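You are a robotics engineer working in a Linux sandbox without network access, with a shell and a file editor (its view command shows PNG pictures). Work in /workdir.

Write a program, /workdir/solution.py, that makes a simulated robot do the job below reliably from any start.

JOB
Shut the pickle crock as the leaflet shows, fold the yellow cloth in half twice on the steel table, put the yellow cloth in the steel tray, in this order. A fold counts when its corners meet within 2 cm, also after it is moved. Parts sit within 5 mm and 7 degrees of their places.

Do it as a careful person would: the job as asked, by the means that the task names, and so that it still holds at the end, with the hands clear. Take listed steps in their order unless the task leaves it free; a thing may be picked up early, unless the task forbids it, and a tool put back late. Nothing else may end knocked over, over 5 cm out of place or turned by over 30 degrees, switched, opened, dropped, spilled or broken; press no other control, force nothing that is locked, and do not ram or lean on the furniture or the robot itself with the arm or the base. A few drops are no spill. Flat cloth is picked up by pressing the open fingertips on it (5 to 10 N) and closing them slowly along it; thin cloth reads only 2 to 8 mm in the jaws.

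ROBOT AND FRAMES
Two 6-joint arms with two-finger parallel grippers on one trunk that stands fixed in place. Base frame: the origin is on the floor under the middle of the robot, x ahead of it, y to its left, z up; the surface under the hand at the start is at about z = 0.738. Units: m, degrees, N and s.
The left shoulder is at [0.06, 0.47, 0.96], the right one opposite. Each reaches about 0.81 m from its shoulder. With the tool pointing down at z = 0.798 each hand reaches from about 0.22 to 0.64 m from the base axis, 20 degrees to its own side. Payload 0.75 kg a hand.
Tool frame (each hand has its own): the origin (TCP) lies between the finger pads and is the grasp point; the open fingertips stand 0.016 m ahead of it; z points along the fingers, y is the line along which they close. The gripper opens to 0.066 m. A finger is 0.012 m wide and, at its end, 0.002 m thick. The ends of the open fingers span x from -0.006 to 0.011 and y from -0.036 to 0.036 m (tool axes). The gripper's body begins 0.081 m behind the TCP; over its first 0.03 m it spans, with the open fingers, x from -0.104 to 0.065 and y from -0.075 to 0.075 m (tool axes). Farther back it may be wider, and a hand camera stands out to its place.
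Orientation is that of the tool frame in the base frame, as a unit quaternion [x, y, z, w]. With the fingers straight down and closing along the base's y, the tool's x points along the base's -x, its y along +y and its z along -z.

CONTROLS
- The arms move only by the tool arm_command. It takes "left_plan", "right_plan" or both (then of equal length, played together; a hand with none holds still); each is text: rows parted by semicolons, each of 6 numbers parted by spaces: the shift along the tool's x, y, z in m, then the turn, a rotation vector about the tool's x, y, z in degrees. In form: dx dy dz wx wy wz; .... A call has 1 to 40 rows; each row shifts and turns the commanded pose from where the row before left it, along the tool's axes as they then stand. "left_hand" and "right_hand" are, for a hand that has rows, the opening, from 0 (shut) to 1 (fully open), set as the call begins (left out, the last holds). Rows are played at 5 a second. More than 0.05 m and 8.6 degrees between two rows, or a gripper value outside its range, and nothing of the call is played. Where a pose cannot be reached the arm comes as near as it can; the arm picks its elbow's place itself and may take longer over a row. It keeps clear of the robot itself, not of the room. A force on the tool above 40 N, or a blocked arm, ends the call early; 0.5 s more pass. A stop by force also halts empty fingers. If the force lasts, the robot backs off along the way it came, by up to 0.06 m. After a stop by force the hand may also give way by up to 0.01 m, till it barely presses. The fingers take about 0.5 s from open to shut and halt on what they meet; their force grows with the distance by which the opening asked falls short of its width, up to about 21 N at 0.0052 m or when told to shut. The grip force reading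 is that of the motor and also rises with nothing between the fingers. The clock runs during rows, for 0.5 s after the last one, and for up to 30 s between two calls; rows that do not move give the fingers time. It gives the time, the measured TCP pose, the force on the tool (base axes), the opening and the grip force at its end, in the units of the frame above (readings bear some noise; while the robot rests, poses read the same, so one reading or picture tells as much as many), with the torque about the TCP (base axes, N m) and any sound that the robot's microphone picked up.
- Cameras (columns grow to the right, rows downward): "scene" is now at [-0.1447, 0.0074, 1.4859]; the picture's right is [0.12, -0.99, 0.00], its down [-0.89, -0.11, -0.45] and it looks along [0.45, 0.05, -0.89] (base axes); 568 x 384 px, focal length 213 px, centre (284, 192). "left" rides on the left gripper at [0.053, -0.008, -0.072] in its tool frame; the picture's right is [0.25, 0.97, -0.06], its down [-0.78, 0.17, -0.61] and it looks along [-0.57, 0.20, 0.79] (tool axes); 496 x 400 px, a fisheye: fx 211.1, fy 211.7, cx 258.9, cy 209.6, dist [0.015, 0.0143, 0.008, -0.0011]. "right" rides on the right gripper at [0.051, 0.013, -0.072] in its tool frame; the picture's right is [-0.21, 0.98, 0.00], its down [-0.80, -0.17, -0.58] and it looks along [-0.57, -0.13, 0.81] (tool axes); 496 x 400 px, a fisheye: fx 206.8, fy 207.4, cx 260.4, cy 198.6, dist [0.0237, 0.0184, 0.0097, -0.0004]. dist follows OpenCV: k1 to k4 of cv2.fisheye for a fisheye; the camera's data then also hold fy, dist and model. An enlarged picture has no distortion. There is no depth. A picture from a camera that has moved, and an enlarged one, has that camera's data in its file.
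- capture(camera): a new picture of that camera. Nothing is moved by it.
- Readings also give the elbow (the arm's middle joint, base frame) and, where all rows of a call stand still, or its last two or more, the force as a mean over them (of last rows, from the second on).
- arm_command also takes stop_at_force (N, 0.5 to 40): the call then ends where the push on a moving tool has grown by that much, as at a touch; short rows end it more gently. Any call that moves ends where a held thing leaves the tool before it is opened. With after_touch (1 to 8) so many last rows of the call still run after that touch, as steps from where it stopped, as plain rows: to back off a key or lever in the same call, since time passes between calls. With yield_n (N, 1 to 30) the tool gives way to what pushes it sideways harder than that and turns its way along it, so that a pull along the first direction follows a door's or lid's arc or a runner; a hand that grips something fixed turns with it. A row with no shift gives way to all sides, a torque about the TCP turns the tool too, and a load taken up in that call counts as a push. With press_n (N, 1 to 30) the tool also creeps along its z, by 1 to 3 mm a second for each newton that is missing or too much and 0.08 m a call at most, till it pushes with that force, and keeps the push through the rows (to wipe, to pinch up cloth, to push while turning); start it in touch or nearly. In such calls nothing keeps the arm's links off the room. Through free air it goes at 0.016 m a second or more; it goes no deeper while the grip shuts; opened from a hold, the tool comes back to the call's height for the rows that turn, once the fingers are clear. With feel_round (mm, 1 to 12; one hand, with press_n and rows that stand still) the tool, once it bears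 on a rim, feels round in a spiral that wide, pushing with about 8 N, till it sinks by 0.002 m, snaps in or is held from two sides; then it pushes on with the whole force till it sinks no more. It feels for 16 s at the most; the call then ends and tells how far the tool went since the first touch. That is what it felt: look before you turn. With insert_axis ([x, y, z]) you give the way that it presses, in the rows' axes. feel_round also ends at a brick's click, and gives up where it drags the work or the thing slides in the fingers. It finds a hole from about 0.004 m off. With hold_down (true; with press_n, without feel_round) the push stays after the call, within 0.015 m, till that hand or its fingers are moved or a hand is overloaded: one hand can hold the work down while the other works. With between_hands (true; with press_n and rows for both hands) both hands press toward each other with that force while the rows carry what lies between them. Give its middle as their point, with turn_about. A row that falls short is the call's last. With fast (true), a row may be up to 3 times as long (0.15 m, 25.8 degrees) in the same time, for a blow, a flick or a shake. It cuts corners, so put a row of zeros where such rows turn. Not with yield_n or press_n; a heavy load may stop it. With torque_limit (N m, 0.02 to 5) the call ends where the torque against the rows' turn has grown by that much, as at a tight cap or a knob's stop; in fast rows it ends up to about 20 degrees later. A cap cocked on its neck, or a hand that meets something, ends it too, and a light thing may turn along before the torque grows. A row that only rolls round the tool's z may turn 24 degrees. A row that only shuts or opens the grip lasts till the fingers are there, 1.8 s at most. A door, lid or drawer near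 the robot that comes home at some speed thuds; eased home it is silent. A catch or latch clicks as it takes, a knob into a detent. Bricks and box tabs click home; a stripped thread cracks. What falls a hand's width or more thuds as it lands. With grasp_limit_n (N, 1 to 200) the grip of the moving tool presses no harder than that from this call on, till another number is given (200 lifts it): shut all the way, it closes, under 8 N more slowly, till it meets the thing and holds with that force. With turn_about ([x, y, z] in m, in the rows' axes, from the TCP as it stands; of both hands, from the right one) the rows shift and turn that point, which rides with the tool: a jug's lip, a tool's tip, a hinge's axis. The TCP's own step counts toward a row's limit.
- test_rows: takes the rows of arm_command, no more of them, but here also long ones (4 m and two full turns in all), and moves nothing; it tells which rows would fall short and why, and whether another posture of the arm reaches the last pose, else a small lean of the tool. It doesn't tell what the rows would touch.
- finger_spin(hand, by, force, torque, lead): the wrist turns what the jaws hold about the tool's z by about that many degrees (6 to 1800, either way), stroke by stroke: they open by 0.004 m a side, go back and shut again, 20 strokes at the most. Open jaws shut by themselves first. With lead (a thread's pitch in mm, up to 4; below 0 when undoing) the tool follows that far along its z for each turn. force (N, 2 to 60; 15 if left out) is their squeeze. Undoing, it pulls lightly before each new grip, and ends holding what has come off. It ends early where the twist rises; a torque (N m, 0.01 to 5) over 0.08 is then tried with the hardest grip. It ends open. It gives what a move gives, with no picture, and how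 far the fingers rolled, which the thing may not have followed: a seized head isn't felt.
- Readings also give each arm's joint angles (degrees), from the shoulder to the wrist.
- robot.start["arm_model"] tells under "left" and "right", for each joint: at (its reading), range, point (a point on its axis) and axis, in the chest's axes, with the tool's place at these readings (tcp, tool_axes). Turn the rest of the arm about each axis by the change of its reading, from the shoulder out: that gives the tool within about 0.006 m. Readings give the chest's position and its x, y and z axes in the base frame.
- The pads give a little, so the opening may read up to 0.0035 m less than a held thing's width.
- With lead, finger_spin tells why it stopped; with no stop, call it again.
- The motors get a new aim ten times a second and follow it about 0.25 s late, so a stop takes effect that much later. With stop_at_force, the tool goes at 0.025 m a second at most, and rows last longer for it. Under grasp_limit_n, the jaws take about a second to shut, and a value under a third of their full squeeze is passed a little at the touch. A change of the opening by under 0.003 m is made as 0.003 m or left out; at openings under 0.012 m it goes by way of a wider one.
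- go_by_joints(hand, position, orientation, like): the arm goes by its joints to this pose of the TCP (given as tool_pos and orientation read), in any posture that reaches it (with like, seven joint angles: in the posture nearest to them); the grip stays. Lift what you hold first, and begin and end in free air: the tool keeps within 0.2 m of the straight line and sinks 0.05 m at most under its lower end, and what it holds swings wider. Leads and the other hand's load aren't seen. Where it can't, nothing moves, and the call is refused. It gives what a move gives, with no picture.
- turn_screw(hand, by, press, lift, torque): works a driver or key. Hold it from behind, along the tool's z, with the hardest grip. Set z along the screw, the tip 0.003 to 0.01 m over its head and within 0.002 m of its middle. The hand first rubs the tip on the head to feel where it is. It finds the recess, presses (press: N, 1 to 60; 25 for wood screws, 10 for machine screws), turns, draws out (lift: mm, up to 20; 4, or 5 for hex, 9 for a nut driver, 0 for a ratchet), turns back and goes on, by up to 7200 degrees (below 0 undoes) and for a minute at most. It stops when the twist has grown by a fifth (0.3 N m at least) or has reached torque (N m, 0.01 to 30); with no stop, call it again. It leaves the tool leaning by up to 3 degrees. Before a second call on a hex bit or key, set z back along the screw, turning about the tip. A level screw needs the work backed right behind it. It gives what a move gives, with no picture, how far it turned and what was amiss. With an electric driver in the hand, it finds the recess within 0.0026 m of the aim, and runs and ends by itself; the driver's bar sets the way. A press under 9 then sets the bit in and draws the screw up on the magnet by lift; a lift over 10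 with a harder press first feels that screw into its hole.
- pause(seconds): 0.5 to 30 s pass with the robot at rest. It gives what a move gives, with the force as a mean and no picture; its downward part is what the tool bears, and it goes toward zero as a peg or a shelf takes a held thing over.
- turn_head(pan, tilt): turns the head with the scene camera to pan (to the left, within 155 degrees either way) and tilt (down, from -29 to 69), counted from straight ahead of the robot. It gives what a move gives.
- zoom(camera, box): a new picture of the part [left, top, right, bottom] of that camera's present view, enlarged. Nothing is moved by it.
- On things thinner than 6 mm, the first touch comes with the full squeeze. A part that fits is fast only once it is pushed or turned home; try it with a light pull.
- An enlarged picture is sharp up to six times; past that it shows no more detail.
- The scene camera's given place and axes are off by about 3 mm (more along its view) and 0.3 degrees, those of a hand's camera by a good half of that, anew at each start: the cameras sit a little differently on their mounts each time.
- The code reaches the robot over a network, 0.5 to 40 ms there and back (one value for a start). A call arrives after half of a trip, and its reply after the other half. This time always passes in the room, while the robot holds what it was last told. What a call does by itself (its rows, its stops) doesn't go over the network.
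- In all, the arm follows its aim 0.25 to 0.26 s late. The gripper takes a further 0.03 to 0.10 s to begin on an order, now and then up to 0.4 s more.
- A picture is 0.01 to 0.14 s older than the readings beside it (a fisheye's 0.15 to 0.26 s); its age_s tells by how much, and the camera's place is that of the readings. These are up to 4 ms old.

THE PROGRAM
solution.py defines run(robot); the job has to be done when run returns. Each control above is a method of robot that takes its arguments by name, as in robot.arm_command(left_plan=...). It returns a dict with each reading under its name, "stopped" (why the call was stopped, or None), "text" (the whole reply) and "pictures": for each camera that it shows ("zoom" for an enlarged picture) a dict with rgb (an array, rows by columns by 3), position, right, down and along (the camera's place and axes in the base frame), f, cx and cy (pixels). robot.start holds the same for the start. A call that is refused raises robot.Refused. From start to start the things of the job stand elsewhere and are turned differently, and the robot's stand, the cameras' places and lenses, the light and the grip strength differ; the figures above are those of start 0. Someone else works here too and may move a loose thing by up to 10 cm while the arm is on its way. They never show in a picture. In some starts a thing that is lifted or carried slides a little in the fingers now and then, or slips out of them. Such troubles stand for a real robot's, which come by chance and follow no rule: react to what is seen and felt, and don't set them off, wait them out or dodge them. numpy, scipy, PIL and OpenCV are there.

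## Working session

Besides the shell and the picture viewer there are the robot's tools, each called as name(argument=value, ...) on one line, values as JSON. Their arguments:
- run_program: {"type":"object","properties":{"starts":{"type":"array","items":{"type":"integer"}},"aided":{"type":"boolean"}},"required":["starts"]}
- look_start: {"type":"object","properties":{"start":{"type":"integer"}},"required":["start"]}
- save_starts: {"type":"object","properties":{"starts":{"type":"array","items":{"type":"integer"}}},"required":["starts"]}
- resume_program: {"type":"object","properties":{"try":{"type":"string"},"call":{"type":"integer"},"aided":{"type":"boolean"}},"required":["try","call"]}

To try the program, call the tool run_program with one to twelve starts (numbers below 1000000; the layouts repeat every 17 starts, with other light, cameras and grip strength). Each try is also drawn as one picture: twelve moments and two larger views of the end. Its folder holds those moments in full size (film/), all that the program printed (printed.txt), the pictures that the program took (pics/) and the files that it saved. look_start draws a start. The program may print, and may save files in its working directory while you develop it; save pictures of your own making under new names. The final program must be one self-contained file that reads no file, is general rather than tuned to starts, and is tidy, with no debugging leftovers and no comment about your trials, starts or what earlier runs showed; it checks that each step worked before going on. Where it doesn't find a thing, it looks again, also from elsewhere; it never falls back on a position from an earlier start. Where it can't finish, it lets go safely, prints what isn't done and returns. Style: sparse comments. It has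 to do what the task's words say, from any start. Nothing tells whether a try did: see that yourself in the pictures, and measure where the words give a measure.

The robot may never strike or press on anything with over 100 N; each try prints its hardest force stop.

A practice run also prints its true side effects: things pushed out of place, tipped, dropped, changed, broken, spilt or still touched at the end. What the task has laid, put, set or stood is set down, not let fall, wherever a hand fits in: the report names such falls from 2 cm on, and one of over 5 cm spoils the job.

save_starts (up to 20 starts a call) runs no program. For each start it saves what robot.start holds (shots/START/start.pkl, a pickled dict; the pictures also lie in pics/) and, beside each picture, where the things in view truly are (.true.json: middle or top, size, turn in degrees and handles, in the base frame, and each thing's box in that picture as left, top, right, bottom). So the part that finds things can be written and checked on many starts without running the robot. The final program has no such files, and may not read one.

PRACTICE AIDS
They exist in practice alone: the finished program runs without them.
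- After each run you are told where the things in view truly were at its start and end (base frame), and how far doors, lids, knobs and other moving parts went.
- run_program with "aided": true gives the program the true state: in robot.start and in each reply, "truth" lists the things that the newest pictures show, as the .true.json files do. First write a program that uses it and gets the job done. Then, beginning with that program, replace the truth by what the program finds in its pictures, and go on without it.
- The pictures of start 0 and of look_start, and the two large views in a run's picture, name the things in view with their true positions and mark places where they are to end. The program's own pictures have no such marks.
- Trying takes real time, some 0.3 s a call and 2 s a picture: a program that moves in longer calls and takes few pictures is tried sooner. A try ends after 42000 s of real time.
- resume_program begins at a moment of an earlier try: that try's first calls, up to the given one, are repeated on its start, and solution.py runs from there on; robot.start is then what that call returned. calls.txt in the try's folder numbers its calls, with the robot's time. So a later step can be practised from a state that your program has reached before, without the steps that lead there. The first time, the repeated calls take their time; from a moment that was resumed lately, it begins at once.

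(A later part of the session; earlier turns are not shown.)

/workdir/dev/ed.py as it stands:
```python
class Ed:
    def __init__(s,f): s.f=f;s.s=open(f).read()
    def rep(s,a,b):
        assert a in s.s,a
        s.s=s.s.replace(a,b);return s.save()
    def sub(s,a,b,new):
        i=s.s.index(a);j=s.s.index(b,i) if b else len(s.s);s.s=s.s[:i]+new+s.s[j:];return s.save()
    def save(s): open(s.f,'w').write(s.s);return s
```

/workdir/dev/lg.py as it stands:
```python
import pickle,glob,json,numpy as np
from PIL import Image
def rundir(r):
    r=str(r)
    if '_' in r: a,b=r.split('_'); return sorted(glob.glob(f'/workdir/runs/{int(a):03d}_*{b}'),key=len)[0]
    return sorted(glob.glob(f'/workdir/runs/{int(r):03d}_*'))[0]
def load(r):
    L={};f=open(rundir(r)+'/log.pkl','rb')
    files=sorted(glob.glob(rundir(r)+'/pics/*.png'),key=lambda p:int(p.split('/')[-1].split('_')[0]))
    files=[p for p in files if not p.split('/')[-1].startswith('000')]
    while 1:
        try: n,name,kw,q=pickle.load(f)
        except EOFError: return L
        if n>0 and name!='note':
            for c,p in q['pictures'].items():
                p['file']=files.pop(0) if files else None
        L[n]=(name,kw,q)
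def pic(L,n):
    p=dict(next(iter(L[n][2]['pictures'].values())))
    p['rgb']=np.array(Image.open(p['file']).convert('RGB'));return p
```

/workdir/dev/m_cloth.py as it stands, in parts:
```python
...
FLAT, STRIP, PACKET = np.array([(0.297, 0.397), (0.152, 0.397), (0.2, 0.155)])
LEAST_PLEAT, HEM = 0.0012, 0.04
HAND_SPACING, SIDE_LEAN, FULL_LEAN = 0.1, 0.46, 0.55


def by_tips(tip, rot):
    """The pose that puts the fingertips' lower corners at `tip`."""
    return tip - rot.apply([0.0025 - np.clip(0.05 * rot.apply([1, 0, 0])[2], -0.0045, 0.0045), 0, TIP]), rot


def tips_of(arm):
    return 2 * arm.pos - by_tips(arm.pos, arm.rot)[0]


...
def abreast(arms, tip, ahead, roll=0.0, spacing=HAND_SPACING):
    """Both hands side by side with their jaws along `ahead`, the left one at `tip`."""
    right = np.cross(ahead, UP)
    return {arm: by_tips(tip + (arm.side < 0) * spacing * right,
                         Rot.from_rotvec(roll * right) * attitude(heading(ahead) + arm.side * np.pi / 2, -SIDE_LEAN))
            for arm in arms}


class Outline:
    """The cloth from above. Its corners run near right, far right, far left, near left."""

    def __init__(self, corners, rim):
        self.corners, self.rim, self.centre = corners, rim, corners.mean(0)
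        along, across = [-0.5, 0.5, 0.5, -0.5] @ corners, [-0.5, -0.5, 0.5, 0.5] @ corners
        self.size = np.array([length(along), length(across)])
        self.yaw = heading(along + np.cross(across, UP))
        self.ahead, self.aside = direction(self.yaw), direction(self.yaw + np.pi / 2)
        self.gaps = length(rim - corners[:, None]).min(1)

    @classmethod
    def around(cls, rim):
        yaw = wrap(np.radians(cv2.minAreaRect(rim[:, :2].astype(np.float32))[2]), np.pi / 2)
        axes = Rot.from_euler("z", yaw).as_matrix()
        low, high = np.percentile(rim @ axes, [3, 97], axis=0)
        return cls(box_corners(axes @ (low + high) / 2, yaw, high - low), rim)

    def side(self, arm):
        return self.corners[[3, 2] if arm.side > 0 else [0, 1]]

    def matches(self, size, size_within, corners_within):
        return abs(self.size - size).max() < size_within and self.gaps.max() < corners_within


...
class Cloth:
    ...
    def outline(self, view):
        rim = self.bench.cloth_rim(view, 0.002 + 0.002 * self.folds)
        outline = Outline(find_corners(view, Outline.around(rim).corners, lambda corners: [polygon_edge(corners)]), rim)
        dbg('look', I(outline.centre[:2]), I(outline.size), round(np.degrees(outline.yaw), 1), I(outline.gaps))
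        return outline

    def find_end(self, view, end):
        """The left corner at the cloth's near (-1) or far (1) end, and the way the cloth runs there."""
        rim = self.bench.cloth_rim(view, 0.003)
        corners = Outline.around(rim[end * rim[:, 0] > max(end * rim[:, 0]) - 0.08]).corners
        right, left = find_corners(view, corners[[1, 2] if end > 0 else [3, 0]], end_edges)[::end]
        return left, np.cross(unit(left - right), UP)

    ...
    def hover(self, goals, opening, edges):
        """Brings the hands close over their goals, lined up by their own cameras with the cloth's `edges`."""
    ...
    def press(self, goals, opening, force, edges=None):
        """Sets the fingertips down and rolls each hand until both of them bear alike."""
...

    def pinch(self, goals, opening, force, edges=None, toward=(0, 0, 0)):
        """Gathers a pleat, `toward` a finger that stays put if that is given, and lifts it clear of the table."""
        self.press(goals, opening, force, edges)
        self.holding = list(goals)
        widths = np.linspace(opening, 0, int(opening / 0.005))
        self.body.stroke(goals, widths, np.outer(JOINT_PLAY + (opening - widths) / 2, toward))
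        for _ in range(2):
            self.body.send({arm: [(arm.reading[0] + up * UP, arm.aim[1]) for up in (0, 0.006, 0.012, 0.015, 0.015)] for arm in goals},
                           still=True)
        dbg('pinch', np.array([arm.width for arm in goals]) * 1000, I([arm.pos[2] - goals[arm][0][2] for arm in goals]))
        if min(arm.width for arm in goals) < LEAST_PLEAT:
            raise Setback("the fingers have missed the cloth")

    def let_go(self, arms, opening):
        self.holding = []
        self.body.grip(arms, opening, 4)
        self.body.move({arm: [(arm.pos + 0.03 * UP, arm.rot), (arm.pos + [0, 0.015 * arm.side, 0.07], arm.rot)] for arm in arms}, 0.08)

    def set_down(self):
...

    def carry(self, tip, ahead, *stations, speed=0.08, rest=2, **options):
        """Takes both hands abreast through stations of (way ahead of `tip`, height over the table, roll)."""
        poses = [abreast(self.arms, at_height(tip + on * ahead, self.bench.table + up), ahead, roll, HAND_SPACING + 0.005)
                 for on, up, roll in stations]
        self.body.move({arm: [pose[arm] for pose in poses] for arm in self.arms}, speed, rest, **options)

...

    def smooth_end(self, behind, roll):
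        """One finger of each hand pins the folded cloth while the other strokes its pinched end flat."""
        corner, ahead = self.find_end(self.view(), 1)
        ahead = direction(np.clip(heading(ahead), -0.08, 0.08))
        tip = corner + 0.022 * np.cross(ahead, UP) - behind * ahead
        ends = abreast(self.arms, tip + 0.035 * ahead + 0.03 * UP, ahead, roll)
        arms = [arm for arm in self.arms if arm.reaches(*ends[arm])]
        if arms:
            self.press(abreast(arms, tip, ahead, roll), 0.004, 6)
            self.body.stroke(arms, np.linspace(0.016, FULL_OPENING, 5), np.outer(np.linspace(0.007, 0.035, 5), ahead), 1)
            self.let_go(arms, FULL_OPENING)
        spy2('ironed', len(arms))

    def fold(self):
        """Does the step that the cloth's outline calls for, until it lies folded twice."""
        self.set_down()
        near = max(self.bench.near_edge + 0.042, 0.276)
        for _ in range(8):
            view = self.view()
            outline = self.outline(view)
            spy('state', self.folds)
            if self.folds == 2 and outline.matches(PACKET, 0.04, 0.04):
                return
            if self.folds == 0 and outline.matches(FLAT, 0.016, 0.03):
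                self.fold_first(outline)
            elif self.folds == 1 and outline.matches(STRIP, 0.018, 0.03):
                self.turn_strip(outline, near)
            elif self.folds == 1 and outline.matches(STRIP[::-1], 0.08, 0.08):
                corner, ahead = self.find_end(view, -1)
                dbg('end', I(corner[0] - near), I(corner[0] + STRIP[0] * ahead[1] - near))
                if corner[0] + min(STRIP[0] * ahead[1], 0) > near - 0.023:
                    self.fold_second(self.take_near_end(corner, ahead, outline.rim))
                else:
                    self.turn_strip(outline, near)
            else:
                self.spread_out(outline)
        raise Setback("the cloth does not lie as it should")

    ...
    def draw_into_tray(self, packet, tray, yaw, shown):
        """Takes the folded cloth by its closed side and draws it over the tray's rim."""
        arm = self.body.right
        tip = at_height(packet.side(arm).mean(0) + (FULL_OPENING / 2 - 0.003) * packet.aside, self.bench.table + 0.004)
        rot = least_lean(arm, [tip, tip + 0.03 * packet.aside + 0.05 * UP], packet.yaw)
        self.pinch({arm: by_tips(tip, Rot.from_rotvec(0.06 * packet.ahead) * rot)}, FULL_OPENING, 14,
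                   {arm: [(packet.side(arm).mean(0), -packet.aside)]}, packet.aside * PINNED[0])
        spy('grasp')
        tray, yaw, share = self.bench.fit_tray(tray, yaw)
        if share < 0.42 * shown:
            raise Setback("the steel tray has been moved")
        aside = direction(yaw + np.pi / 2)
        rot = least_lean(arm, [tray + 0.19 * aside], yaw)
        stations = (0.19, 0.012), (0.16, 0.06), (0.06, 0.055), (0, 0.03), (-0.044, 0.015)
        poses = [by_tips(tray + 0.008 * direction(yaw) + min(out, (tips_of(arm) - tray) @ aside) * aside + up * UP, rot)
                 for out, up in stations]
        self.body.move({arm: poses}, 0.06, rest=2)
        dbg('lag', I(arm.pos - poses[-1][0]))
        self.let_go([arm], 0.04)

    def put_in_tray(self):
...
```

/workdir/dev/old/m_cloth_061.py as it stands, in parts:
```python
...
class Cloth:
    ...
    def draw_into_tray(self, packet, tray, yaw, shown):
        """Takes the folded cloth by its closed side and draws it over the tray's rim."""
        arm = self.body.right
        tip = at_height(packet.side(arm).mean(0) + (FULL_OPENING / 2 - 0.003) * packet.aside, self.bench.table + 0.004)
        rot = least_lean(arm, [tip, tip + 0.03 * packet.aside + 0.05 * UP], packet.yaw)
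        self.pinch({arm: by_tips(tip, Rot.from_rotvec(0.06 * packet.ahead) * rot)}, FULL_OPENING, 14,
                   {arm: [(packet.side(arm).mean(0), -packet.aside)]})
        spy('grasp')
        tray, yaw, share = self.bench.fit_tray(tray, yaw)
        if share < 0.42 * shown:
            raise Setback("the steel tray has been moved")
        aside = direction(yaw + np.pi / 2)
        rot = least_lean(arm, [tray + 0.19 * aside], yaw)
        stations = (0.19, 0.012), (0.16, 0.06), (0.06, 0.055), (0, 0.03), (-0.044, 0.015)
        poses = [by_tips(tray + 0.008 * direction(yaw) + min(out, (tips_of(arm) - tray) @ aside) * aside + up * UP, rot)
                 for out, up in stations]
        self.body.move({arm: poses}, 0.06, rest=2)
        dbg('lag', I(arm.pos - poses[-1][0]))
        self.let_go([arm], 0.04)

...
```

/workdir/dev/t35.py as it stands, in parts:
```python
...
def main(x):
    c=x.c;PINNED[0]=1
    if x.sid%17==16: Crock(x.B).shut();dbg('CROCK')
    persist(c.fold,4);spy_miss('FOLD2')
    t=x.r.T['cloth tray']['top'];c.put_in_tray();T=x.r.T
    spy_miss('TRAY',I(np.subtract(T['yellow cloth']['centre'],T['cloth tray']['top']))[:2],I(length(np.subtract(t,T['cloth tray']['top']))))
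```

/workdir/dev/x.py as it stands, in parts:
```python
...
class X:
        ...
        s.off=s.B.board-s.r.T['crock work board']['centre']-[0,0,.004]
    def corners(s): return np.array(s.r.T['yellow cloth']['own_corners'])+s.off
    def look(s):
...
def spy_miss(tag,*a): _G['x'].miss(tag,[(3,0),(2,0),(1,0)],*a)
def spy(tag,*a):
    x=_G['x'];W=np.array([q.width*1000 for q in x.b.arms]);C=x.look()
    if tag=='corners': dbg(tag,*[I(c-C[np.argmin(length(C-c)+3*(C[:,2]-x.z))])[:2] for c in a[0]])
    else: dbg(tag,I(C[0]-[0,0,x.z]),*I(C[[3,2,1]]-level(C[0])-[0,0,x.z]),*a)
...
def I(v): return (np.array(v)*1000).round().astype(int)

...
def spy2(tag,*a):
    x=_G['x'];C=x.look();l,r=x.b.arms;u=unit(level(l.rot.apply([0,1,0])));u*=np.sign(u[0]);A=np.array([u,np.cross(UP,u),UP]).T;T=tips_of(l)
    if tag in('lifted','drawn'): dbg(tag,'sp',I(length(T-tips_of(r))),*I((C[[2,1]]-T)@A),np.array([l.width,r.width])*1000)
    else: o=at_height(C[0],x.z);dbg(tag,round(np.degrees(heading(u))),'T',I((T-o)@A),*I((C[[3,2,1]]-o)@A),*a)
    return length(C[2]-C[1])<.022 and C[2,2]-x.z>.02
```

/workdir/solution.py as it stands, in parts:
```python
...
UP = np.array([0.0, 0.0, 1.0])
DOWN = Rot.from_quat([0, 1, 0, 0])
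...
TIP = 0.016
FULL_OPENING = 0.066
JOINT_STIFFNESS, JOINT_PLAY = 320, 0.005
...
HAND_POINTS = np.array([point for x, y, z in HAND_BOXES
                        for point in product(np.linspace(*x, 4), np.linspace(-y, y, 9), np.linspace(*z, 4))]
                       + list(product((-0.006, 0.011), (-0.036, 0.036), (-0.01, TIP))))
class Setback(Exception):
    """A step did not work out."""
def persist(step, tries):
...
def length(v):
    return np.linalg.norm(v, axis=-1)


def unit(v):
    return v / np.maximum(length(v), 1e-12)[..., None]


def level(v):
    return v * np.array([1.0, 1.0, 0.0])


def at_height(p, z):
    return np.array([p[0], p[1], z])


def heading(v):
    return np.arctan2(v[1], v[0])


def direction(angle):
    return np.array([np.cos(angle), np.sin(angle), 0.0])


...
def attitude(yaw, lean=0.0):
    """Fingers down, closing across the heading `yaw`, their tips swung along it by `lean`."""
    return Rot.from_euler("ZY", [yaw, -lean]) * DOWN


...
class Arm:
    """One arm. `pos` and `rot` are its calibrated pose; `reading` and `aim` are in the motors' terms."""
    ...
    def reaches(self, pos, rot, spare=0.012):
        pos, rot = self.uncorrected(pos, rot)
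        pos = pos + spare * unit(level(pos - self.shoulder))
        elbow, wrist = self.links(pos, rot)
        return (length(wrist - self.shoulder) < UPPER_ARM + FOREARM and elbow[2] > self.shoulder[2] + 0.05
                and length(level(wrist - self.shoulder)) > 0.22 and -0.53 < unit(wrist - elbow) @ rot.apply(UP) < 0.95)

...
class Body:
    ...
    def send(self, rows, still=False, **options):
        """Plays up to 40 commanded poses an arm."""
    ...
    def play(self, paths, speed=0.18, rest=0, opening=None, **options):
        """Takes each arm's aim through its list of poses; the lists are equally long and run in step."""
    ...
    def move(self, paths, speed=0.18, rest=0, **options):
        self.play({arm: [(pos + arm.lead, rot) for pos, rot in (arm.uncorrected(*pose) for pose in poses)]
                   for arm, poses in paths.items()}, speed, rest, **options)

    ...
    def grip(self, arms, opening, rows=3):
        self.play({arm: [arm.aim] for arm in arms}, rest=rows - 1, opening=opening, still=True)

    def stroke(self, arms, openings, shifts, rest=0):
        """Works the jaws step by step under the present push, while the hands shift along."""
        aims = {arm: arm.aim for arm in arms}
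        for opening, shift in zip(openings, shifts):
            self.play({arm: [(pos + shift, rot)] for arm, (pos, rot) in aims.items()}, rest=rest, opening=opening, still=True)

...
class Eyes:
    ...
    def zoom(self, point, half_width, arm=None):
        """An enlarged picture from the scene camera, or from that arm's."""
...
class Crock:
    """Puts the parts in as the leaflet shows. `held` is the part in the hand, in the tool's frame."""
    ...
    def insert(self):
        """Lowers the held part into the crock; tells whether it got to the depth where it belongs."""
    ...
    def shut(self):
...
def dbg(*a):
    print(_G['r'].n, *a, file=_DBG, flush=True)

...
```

```bash
cd /workdir/dev; cat > e90.py <<'EOF'
from ed import Ed
e=Ed('m_cloth.py')
e.rep('''LEAST_PLEAT, HEM = 0.0012, 0.04
HAND_SPACING, SIDE_LEAN, FULL_LEAN = 0.1, 0.46, 0.55
''','''LEAST_PLEAT, TWO_LAYERS = 0.0012, 0.002
HEM, CORNER = 0.04, 0.026
HAND_SPACING, SIDE_LEAN, FULL_LEAN, SCOOP_LEAN = 0.1, 0.46, 0.55, 0.82
''')
e.rep('''class Outline:''','''def scooping(tip, ahead, opening=0.0, spin=0.0):
    """The left hand leaning far in from the left, with its lower fingertip at `tip`."""
    rot = Rot.from_euler("ZX", [heading(ahead), -SCOOP_LEAN]) * DOWN * Rot.from_euler("z", -spin)
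    return tip - rot.apply([0.0025, opening / 2, TIP]), rot


class Outline:''')
e.rep('''        self.body.move({arm: [(arm.pos + 0.03 * UP, arm.rot), (arm.pos + [0, 0.015 * arm.side, 0.07], arm.rot)] for arm in arms}, 0.08)
''','''        out = {arm: 0.07 * arm.side * abs(arm.rot.apply([0, 1, 0])[2]) for arm in arms}
        self.body.move({arm: [(arm.pos + [0, y, 0.03], arm.rot), (arm.pos + [0, y + 0.015 * arm.side, 0.07], arm.rot)]
                        for arm, y in out.items()}, 0.08)
''')
e.sub('    def carry(self','    def smooth_end','''    def take_corner(self, corner, ahead):
        """The right hand pushes the strip's end up into an arch, and the left takes both layers of its roof."""
        left, right = self.arms
        inward = np.cross(ahead, UP)

        def scoop(on, depth, height, opening=0.036):
            return scooping(corner + on * ahead + depth * inward + height * UP, ahead, opening)

        self.hover({left: scoop(0.038, -0.034, 0.004)}, 0.036,
                   {left: [(corner + 0.02 * inward, -ahead), (corner + 0.024 * ahead, -inward)]})
        rot = Rot.from_rotvec(0.035 * inward) * attitude(heading(inward), -0.58)
        self.press({right: by_tips(corner + 0.034 * inward + 0.028 * ahead, rot)}, FULL_OPENING, 10,
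                   {right: [(corner + 0.034 * inward, -ahead), (corner + 0.016 * ahead, -inward)]})
        self.holding = self.arms
        widths = np.linspace(FULL_OPENING, 0.034, 7)
        self.body.stroke([right], widths, np.outer(JOINT_PLAY + (FULL_OPENING - widths) / 2, ahead))
        mouth = (tips_of(right) - corner) @ ahead - 0.011
        for depth in (-0.02, -0.008, 0.003, 0.014, 0.024):
            pos, rot = scoop(mouth, depth, 0.004)
            self.body.move({left: [(pos, rot)]}, 0.04, 2)
            self.eyes.zoom(left.pos, 0.07, left) if depth == -0.008 else 0 #D
            left.lead = np.clip(left.lead + 0.8 * (pos - left.pos), -0.02, 0.02)
        dbg('in', I(mouth), I(left.pos - pos))
        self.eyes.zoom(left.pos, 0.07, left) #D
        for width in (0.024, 0.012, 0):
            self.body.move({left: [scoop(mouth, depth, 0.012 - width / 3.6, width)]}, opening=width, still=True)
        self.body.grip([left], 0, 2)
        self.lift_off([right], 0.04, 0.049)
        self.body.move({right: [abreast([right], corner + 0.018 * inward + 0.019 * ahead + 0.06 * UP, ahead)[right]]})
        self.body.move({left: [scoop(CORNER, depth, 0.012, 0)]})
        dbg('scooped', I(left.width * 10))
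        if left.width < TWO_LAYERS:
            raise Setback("the fingers do not hold both layers")

    def carry(self, corner, ahead, *stations, **options):
        """Takes the strip's end through stations of (way ahead of `corner`, height, turn, roll of the right hand)."""
        inward, paths = np.cross(ahead, UP), []
        for on, up, turn, roll in stations:
            tip = at_height(corner + on * ahead + 0.02 * inward, self.bench.table + up)
            pleat = tip - 0.002 * inward + (HEM - CORNER) * (np.cos(turn) * ahead - np.sin(turn) * UP)
            paths.append((scooping(tip, ahead, 0, min(turn, 2.5)), abreast(self.arms, pleat, ahead, roll)[self.body.right]))
        self.body.move(dict(zip(self.arms, zip(*paths))), 0.08, 2, **options)

    def take_near_end(self, corner, ahead):
        """With the corner in the left hand, the right one pushes the other side of the end up into a pleat."""
        right, inward, corner = self.body.right, np.cross(ahead, UP), at_height(corner, self.bench.table)
        spy('corners', [corner])
        self.take_corner(corner, ahead)
        self.pinch(abreast([right], corner + 0.018 * inward + (HEM / 2 - 0.001) * ahead, ahead, 0.035), HEM + 0.009, 12,
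                   {right: [(corner + (0.018 + HAND_SPACING) * inward, -ahead)]}, ahead)
        self.carry(corner, ahead, (0.055, 0.08, 0.8, 0))
        spy2('lifted')

    def fold_second(self):
        """Draws the strip within reach by the end that the hands hold, and lays that end on the far one."""
        left = self.body.left
        far = np.array([max(self.bench.near_edge + 0.01, 0.32) + PACKET[0], tips_of(left)[1] + 0.015, self.bench.table])
        self.carry(far, direction(0), (-0.26, 0.13, 0.9, 0), (-0.255, 0.2, 1.3, 0))
        corner, ahead = self.find_end(self.eyes.zoom(far, 0.25), 1)
        ahead = direction(0.6 * heading(ahead))
        spy('corners', [corner])
        tip = corner - (CORNER - 0.001) * ahead
        self.carry(tip, ahead, (-0.15, 0.165, 1.8, 0), (-0.08, 0.11, 2.2, 0), (-0.022, 0.055, 2.6, 0), (0, 0.03, 2.8, 0))
        self.eyes.zoom(corner, 0.07, left) #D
        spy2('over')
        self.holding, self.folds = [], 2
        for width in (0.016, 0.028, 0.04):
            self.carry(tip, ahead, (width / 2, 0.024, 2.8, 0.25), opening=width)
        self.carry(tip, ahead, (0.04, 0.024, 2.8, 0.3), (0.04, 0.07, 2.8, 0.3))
        spy2('swept')

''')
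e.sub('    def smooth_end','    def fold(self)','')
e.rep('''                    self.fold_second(self.take_near_end(corner, ahead, outline.rim))
''','''                    self.take_near_end(corner, ahead)
                    self.fold_second()
''')
e.rep('''        self.holding = list(goals)
        widths''','''        self.holding = [arm for arm in self.arms if arm in goals or arm in self.holding]
        widths''')
e.rep('''        for _ in range(2):
            self.body.send({arm: [(arm.reading[0] + up * UP, arm.aim[1]) for up in (0, 0.006, 0.012, 0.015, 0.015)] for arm in goals},
                           still=True)
''','''        for _ in range(2):
            self.lift_off(goals, 0.015)
''')
e.rep('''    def pinch(self''','''    def lift_off(self, arms, height, opening=None):
        self.body.play({arm: [(arm.reading[0] + up * UP, arm.aim[1]) for up in (0, 0.006, 0.012, height, height)] for arm in arms},
                       0.22, opening=opening, still=True)

    def pinch(self''')
e.rep(", -packet.aside)]}, packet.aside * PINNED[0])",", -packet.aside)]})")
x=Ed('x.py')
x.rep("u=unit(level(l.rot.apply([0,1,0])));","u=unit(level(r.rot.apply([0,1,0])));")
EOF
python e90.py; cat > t36.py <<'EOF'
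def main(x):
    k=Crock(x.B);k.shut();dbg('CROCK',x.r.last['clock'] if 'clock' in x.r.last else 0)
    c=x.c
    persist(c.fold,4);spy_miss('FOLD2')
    t=x.r.T['cloth tray']['top'];c.put_in_tray();T=x.r.T
    spy_miss('TRAY',I(np.subtract(T['yellow cloth']['centre'],T['cloth tray']['top']))[:2],I(length(np.subtract(t,T['cloth tray']['top']))))
EOF
./mk t36.py; cat > a50.py <<'EOF'
import sys,pickle,glob;sys.path.insert(0,'..')
import os;os.chdir('/tmp');sys.path.insert(0,'/workdir')
from solution import *
st=pickle.load(open('/workdir/shots/0/start.pkl','rb'));l=Arm('left',st);r=Arm('right',st);print(l.shoulder)
ck=np.array([.552,.239,.746]);a=direction(0)
for lean in(.82,.7):
  import solution;solution.SCOOP_LEAN=lean
  for fx in(.52,.49,.46):
    o=[]
    for y in(.066,.046,.026,.006):
        g=[];ok=1
        for on,up,turn,w in((-.08,.11,2.2,0),(-.022,.055,2.5,0),(0,.03,2.5,0),(.04,.024,2.5,0),(.04,.07,2.5,0)):
            p,R=scooping(np.array([fx-.025+on,y-.02,.738+up]),a,0,turn);P=p+R.apply(HAND_POINTS)
            g.append(np.maximum(length(level(P-ck))-.055,P[:,2]-ck[2]-.11).min());ok&=l.reaches(p,R)
        o+=[I(min(g)),ok]
    print(lean,fx,*o)
EOF
python a50.py
```

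```text
[0.1 0.5 1. ]
0.82 0.52 -9 1 8 1 10 1 16 0
0.82 0.49 3 1 10 1 18 1 29 1
0.82 0.46 17 1 21 1 31 1 39 1
0.7 0.52 -3 1 17 1 31 1 31 0
0.7 0.49 6 1 24 1 31 1 42 1
0.7 0.46 21 1 38 1 42 1 57 1
```

run_program(starts=[47,48,54,55], aided=true)

```text
start 47: the program ran to its end; ended at 462 s after 319 calls; force stops 0; side effects: none; picture: runs/079_start47/film.png
truly, at the start (base frame, m): wooden disc middle [0.327, 0.364, 0.776], turned 174.0 degrees; stone ring middle [0.47, 0.175, 0.764], turned 171.0 degrees; stone ring middle [0.6, 0.15, 0.756], turned -88.0 degrees; crock lid middle [0.292, 0.224, 0.776], turned -88.0 degrees; yellow cloth middle [0.404, -0.069, 0.748], its own corners [[0.25, 0.122, 0.748], [0.263, -0.275, 0.752], [0.561, -0.261, 0.748], [0.544, 0.136, 0.748]], 100% lying open; steel table top [0.562, -0.053, 0.747], turned -88.0 degrees; cloth tray top [0.453, -0.405, 0.751], turned -96.0 degrees; pickle crock middle [0.495, 0.321, 0.805], turned -88.0 degrees; crock work board middle [0.394, 0.275, 0.751], turned -88.0 degrees; steel tray middle [0.453, -0.405, 0.758], turned -96.0 degrees
truly, at the end (base frame, m): crock lid middle [0.496, 0.32, 0.868], turned -61.0 degrees; yellow cloth middle [0.446, -0.415, 0.757], its own corners [[0.543, -0.351, 0.754], [0.547, -0.363, 0.755], [0.54, -0.365, 0.765], [0.543, -0.352, 0.752]], 22% lying open; steel table top [0.562, -0.053, 0.747], turned -88.0 degrees; cloth tray top [0.453, -0.405, 0.751], turned -96.0 degrees; steel tray middle [0.453, -0.405, 0.758], turned -96.0 degrees; pickle crock middle [0.495, 0.321, 0.805], turned -88.0 degrees; crock work board middle [0.394, 0.275, 0.751], turned -88.0 degrees

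start 48: the program ran to its end; ended at 481 s after 326 calls; force stops 0; side effects: none; picture: runs/079_start48/film.png
truly, at the start (base frame, m): wooden disc middle [0.376, 0.424, 0.762], turned -57.0 degrees; stone ring middle [0.636, 0.227, 0.742], turned 176.0 degrees; stone ring middle [0.467, 0.24, 0.75], turned 176.0 degrees; crock lid middle [0.315, 0.282, 0.762], turned -93.0 degrees; yellow cloth middle [0.383, -0.01, 0.734], its own corners [[0.251, 0.197, 0.734], [0.22, -0.198, 0.738], [0.517, -0.218, 0.734], [0.545, 0.178, 0.735]], 100% lying open; steel table top [0.558, -0.02, 0.734], turned -93.0 degrees; cloth tray top [0.372, -0.345, 0.737], turned -84.0 degrees; pickle crock middle [0.527, 0.359, 0.791], turned -93.0 degrees; crock work board middle [0.422, 0.323, 0.737], turned -93.0 degrees; steel tray middle [0.372, -0.345, 0.744], turned -84.0 degrees
truly, at the end (base frame, m): crock lid middle [0.527, 0.359, 0.854], turned -69.0 degrees; yellow cloth middle [0.386, -0.35, 0.743], its own corners [[0.464, -0.259, 0.74], [0.469, -0.281, 0.745], [0.461, -0.293, 0.75], [0.465, -0.261, 0.738]], 24% lying open; steel table top [0.558, -0.02, 0.734], turned -93.0 degrees; cloth tray top [0.372, -0.345, 0.737], turned -84.0 degrees; steel tray middle [0.372, -0.345, 0.744], turned -84.0 degrees; pickle crock middle [0.527, 0.359, 0.791], turned -93.0 degrees; crock work board middle [0.422, 0.323, 0.737], turned -93.0 degrees

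start 54: the program ran to its end; ended at 546 s after 364 calls; force stops 0; side effects: none; picture: runs/079_start54/film.png
truly, at the start (base frame, m): wooden disc middle [0.399, 0.475, 0.763], turned 176.0 degrees; stone ring middle [0.506, 0.306, 0.751], turned -91.0 degrees; stone ring middle [0.57, 0.291, 0.751], turned -165.0 degrees; crock lid middle [0.355, 0.323, 0.763], turned -85.0 degrees; yellow cloth middle [0.515, 0.042, 0.735], its own corners [[0.35, 0.224, 0.735], [0.387, -0.171, 0.739], [0.683, -0.14, 0.735], [0.644, 0.255, 0.736]], 100% lying open; steel table top [0.637, 0.058, 0.735], turned -85.0 degrees; cloth tray top [0.548, -0.274, 0.739], turned -81.0 degrees; pickle crock middle [0.553, 0.43, 0.792], turned -85.0 degrees; crock work board middle [0.454, 0.379, 0.739], turned -85.0 degrees
truly, at the end (base frame, m): crock lid middle [0.553, 0.429, 0.855], turned -63.0 degrees; yellow cloth middle [0.556, -0.272, 0.743], its own corners [[0.621, -0.183, 0.741], [0.627, -0.17, 0.741], [0.628, -0.199, 0.745], [0.622, -0.173, 0.739]], 24% lying open; steel table top [0.637, 0.058, 0.735], turned -85.0 degrees; cloth tray top [0.548, -0.274, 0.739], turned -81.0 degrees; pickle crock middle [0.553, 0.43, 0.792], turned -85.0 degrees; crock work board middle [0.454, 0.379, 0.739], turned -85.0 degrees
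Trying again: stopped in row 5 (left hand): the held thing left the tool; the commanded pose is now the measured one

start 55: the program ran to its end; ended at 528 s after 352 calls; force stops 0; side effects: none; picture: runs/079_start55/film.png
truly, at the start (base frame, m): wooden disc middle [0.449, 0.383, 0.765], turned -85.0 degrees; stone ring middle [0.465, 0.249, 0.753], turned 122.0 degrees; stone ring middle [0.652, 0.248, 0.751], turned 105.0 degrees; crock lid middle [0.379, 0.274, 0.765], turned -85.0 degrees; yellow cloth middle [0.555, -0.011, 0.737], its own corners [[0.394, 0.175, 0.737], [0.422, -0.221, 0.741], [0.719, -0.196, 0.737], [0.687, 0.2, 0.737]], 100% lying open; steel table top [0.664, 0.012, 0.736], turned -85.0 degrees; cloth tray top [0.581, -0.352, 0.74], turned -100.0 degrees; crock work board middle [0.478, 0.33, 0.74], turned -85.0 degrees
truly, at the end (base frame, m): crock lid middle [0.578, 0.382, 0.857], turned -59.0 degrees; yellow cloth middle [0.577, -0.338, 0.748], its own corners [[0.683, -0.293, 0.743], [0.685, -0.291, 0.744], [0.675, -0.292, 0.765], [0.66, -0.281, 0.741]], 23% lying open; steel table top [0.664, 0.012, 0.736], turned -85.0 degrees; cloth tray top [0.581, -0.352, 0.74], turned -100.0 degrees; pickle crock middle [0.577, 0.382, 0.794], turned -84.0 degrees; crock work board middle [0.478, 0.33, 0.74], turned -85.0 degrees; steel tray middle [0.581, -0.352, 0.747], turned -100.0 degrees
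```

```bash
cd /workdir/dev; ./d3 079 47 48 54 55; cat zs.py
```

```text
== 47 strip [3 -5 1] [-392 -17 1] [-392 -14 4] c [-1 4] trim [-3 7] trim [1 -3] in 33 [4 1 0] scooped 27 trim [8 1] pinch [4.3] [16] lifted [-25 -6 -2] [-23 12 33] c [5 -5] 
  253 over [-41 -37 28] swept [-4 -20 15] [3 -13 4] 
  262 FOLD2 [2 -3] [-3 -20] [4 -13] [2 4 15 1] 0.25 max 20 24 out 198 0.72 trim [0 0] pinch [5.3] [13] out -24 0.69 
  319 TRAY [0 -1] [-3 -14] [4 -12] [7 8 18 5] 0.22 max 14 19 [-7 -10] 0
== 48 strip [0 -3 1] [-372 -7 1] [-373 -3 6] c [-2 4] trim [-4 9] trim [-2 -4] in 33 [3 3 -1] scooped 24 trim [-4 0] pinch [4.6] [21] lifted [-11 -9 7] [-20 -3 19] c [5 -10] 
  258 over [-38 -43 30] swept [-8 -37 16] [2 -25 9] 
  267 FOLD2 [1 -4] [-6 -37] [4 -25] [3 9 16 1] 0.26 max 37 40 out 196 0.93 trim [0 -1] pinch [4.2] [14] out -19 0.95 
  326 TRAY [1 -2] [-3 -34] [5 -22] [7 12 17 5] 0.24 max 34 36 [14 -5] 0
== 54 strip [-1 -2 0] [-394 -48 0] [-386 -20 1] c [-13 0] trim [-13 1] trim [-3 -3] in 31 [1 1 -1] scooped 38 trim [6 0] pinch [2.5] [5] lifted [10 1 14] [-4 -2 22] c [0 5] 
  281 over [-35 -22 26] swept [0 -13 6] [6 15 0] 
  290 FOLD2 [2 -4] [1 -13] [5 15] [1 0 6 0] 0.26 max 28 29 trim [0 -1] pinch [4.3] [7] out -9 0.68 
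  364 TRAY [1 10] [7 -16] [6 13] [6 6 10 4] 0.24 max 29 29 [8 2] 0
== 55 strip [2 -2 1] [-390 -54 1] [-390 -51 7] c [-1 4] trim [-2 6] trim [6 -4] in 29 [2 3 0] scooped 26 trim [9 2] pinch [4.6] [6] lifted [-24 -10 15] [-14 5 36] c [4 2] 
  284 over [-36 -23 28] swept [-9 -10 22] [5 3 4] 
  293 FOLD2 [2 -1] [-8 -11] [5 3] [2 4 22 1] 0.26 max 19 26 out 185 0.49 trim [0 1] pinch [5.] [8] out -21 0.65 
  352 TRAY [-23 12] [-8 1] [2 2] [7 8 29 5] 0.23 max 27 30 [-4 14] 0
# zs.py RUN_startS cols scale slice  : zooms by index
import sys
from lg import *; from mont import mont
F=[]
for a in sys.argv[3:]:
    r,ix=a.split(':');L=load(r);Z=[q['pictures']['zoom']['file'] for n,(name,kw,q) in L.items() if name=='zoom'];print(len(Z))
    F+=[Z[int(i)] for i in ix.split(',')]
mont(F,'/workdir/v/a.png',int(sys.argv[1]),float(sys.argv[2]))
```

```bash
cd /workdir/dev; cat crop.py; cat show.py; cat mont.py; grep -h -E " (in|lifted|over|swept) " ../runs/079_start*/dbg.txt | cut -c1-90
```

```text
import sys
from lg import *
# crop.py cols half_m px run:n,n ...   (crop of the picture of call n round the true corner C2)
cols,half,px=int(sys.argv[1]),float(sys.argv[2]),int(sys.argv[3]);I=[]
for a in sys.argv[4:]:
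    r,ns=a.split(':');L=load(r)
    for n in map(int,ns.split(',')):
        rep=L[n][2];p=next(iter(rep['pictures'].values()))
        C=np.array([t for t in rep['truth'] if t['name']=='yellow cloth'][0]['own_corners'])
        d=C[[1,2]].mean(0)-[0,half*.5,0]-p['position'];z=d@p['along']
        u,v=p['cx']+p['f']*(d@p['right'])/z,p['cy']+p['f']*(d@p['down'])/z;h=p['f']*half/z
        I.append(Image.open(p['file']).convert('RGB').crop((int(u-h),int(v-h),int(u+h),int(v+h))).resize((px,px),Image.BICUBIC))
W=Image.new('RGB',(cols*(px+2),-(-len(I)//cols)*(px+2)))
for k,i in enumerate(I): W.paste(i,(k%cols*(px+2),k//cols*(px+2)))
W.save('/workdir/v/a.png')
import sys
from lg import *; from mont import mont
# show.py cols scale run:n,n,n run:n..  (n may be a-b)
F=[]
for a in sys.argv[3:]:
    r,ns=a.split(':');L=load(r)
    for n in ns.split(','):
        lo,hi=(n.split('-')*2)[:2]
        F+=[next(iter(L[k][2]['pictures'].values()))['file'] for k in range(int(lo),int(hi)+1) if k in L and L[k][2]['pictures']]
mont(F,'/workdir/v/a.png',int(sys.argv[1]),float(sys.argv[2]))
import sys
from PIL import Image, ImageDraw
def mont(files,out,cols=3,scale=1.0):
    ims=[Image.open(f).convert('RGB') if isinstance(f,str) else Image.fromarray(f) for f in files]
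    ims=[i.resize((int(i.width*scale),int(i.height*scale)),Image.LANCZOS) for i in ims]
    w=max(i.width for i in ims);h=max(i.height for i in ims)
    W=Image.new('RGB',(w*cols,h*((len(ims)+cols-1)//cols)))
    for k,(i,f) in enumerate(zip(ims,files)):
        if isinstance(f,str):
            d=ImageDraw.Draw(i); t='/'.join(p for p in f.split('/')[-3:] if p not in('pics','runs')); d.rectangle([0,0,6*len(t),11],fill=(0,0,0)); d.text((1,0),t,fill=(0,255,255))
        W.paste(i,((k%cols)*w,(k//cols)*h))
    W.save(out)
if __name__=='__main__':
    mont(sys.argv[4:],sys.argv[1],int(sys.argv[2]),float(sys.argv[3]))
39 over [-1  0  1] true [-1  0  5] 1
76 over [ 0  0 -1] true [ 0  0 -1] 2
101 over [0 1 1] true [1 1 1] 2
128 over [-1  0 -1] true [ 0 -1  4] 1
215 in 33 [4 1 0]
247 lifted sp 96 [-25  -6  -2] [-23  12  33] [2.7 4.3]
253 over 1 T [-41 -37  28] [ 2 -3  1] [-26 -57  46] [-23 -28  59]
258 swept 2 T [ -2 -33  50] [ 2 -3  1] [ -4 -20  15] [  3 -13   4]
306 STOP stopped in row 1 (right hand): the held thing left the tool; the commanded pose i
40 over [0 0 0] true [-1  0  5] 0
72 over [ 0  1 -1] true [-1  2  0] 2
98 over [ 1 -1  1] true [1 0 1] 1
126 over [-1  1  1] true [-1  0  6] 0
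222 in 33 [ 3  3 -1]
252 lifted sp 97 [-11  -9   7] [-20  -3  19] [2.4 4.6]
258 over 3 T [-38 -43  30] [ 1 -4  1] [-29 -55  38] [-19 -45  48]
263 swept 3 T [  2 -38  53] [ 1 -4  1] [ -8 -37  16] [  2 -25   9]
311 STOP stopped in row 1 (right hand): the held thing left the tool; the commanded pose i
41 over [ 0  1 -1] true [-1  1  5] 1
74 over [0 0 0] true [1 0 0] 1
102 over [0 1 0] true [ 1  1 -1] 1
122 STOP stopped in row 5 (left hand): the held thing left the tool; the commanded pose is
122 SETBACK stopped in row 5 (left hand): the held thing left the tool; the commanded pose
144 over [ 0 -1  0] true [ 0 -1  6] 0
243 in 31 [ 1  1 -1]
275 lifted sp 102 [10  1 14] [-4 -2 22] [3.8 2.5]
281 over 3 T [-35 -22  26] [ 1 -3  0] [-18 -20  39] [ -7 -27  50]
286 swept 3 T [  4 -23  54] [ 2 -4  0] [  0 -13   6] [ 6 15  0]
341 STOP stopped in row 1 (right hand): the held thing left the tool; the commanded pose i
39 over [-1  0  0] true [0 0 6] 1
72 over [ 0 -1 -1] true [ 0  0 -1] 2
100 over [-1  0 -1] true [-180   17  -89] 2
121 over [ 1  0 -1] true [ 1  0 -1] 2
147 over [-1  1 -2] true [-1  1  4] 1
246 in 29 [2 3 0]
278 lifted sp 102 [-24 -10  15] [-14   5  36] [2.6 4.6]
284 over 3 T [-36 -23  28] [ 2 -1  1] [-35 -37  51] [-19 -11  58]
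289 swept 4 T [  4 -23  56] [ 2 -1  1] [ -9 -10  22] [5 3 4]
336 STOP stopped in row 1 (right hand): the held thing left the tool; the commanded pose i
339 STOP stopped in row 1 (right hand): the held thing left the tool; the commanded pose i
```

```bash
cd /workdir/dev; python show.py 4 .6 079_start47:212,216 079_start48:219,223 079_start54:240,244 079_start55:243,247; cp ../v/a.png ../v/b.png; python crop.py 4 .07 300 079_start47:247 079_start48:252 079_start54:275 079_start55:278 079_start47:262 079_start48:267 079_start54:290 079_start55:293
```

```text
(no output)
```

View /workdir/v/b.png

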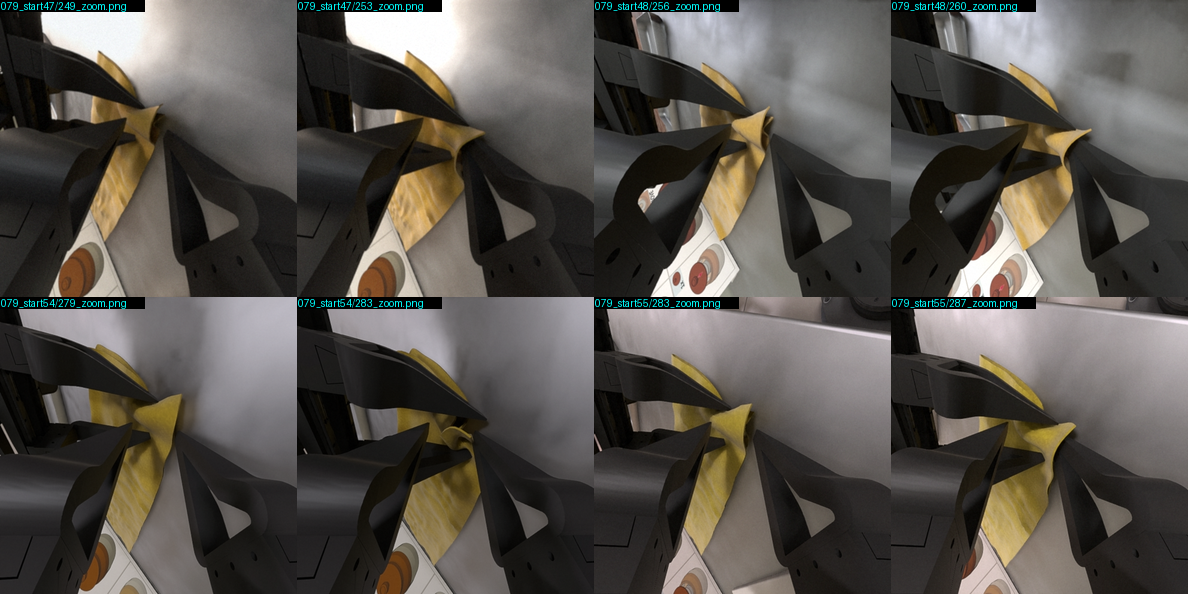

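View /workdir/v/a.png

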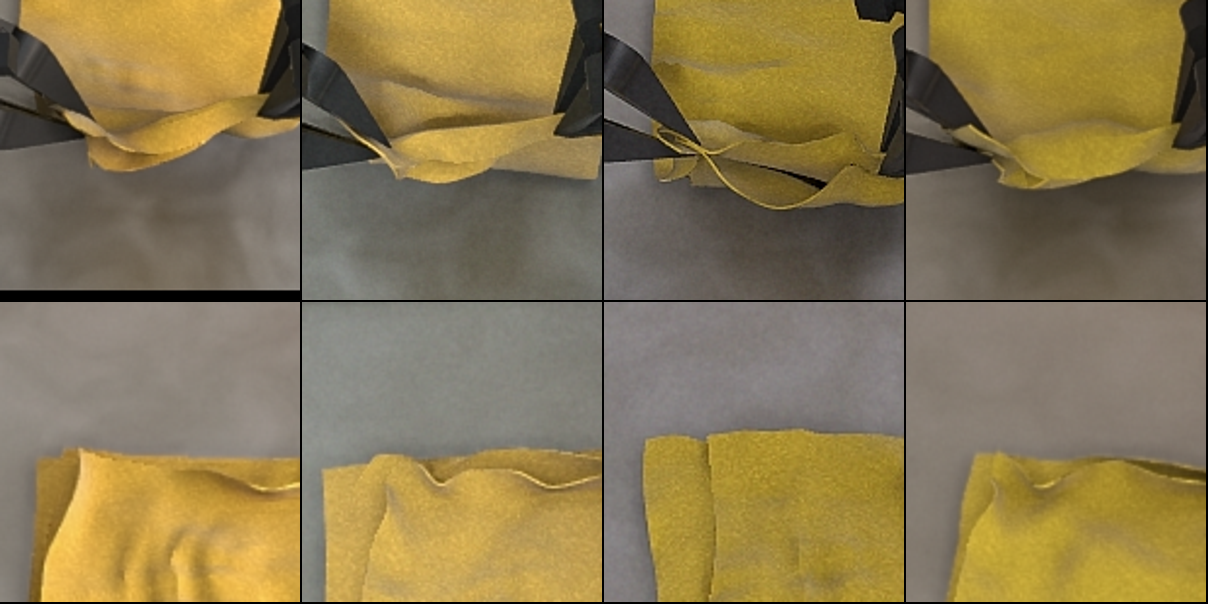

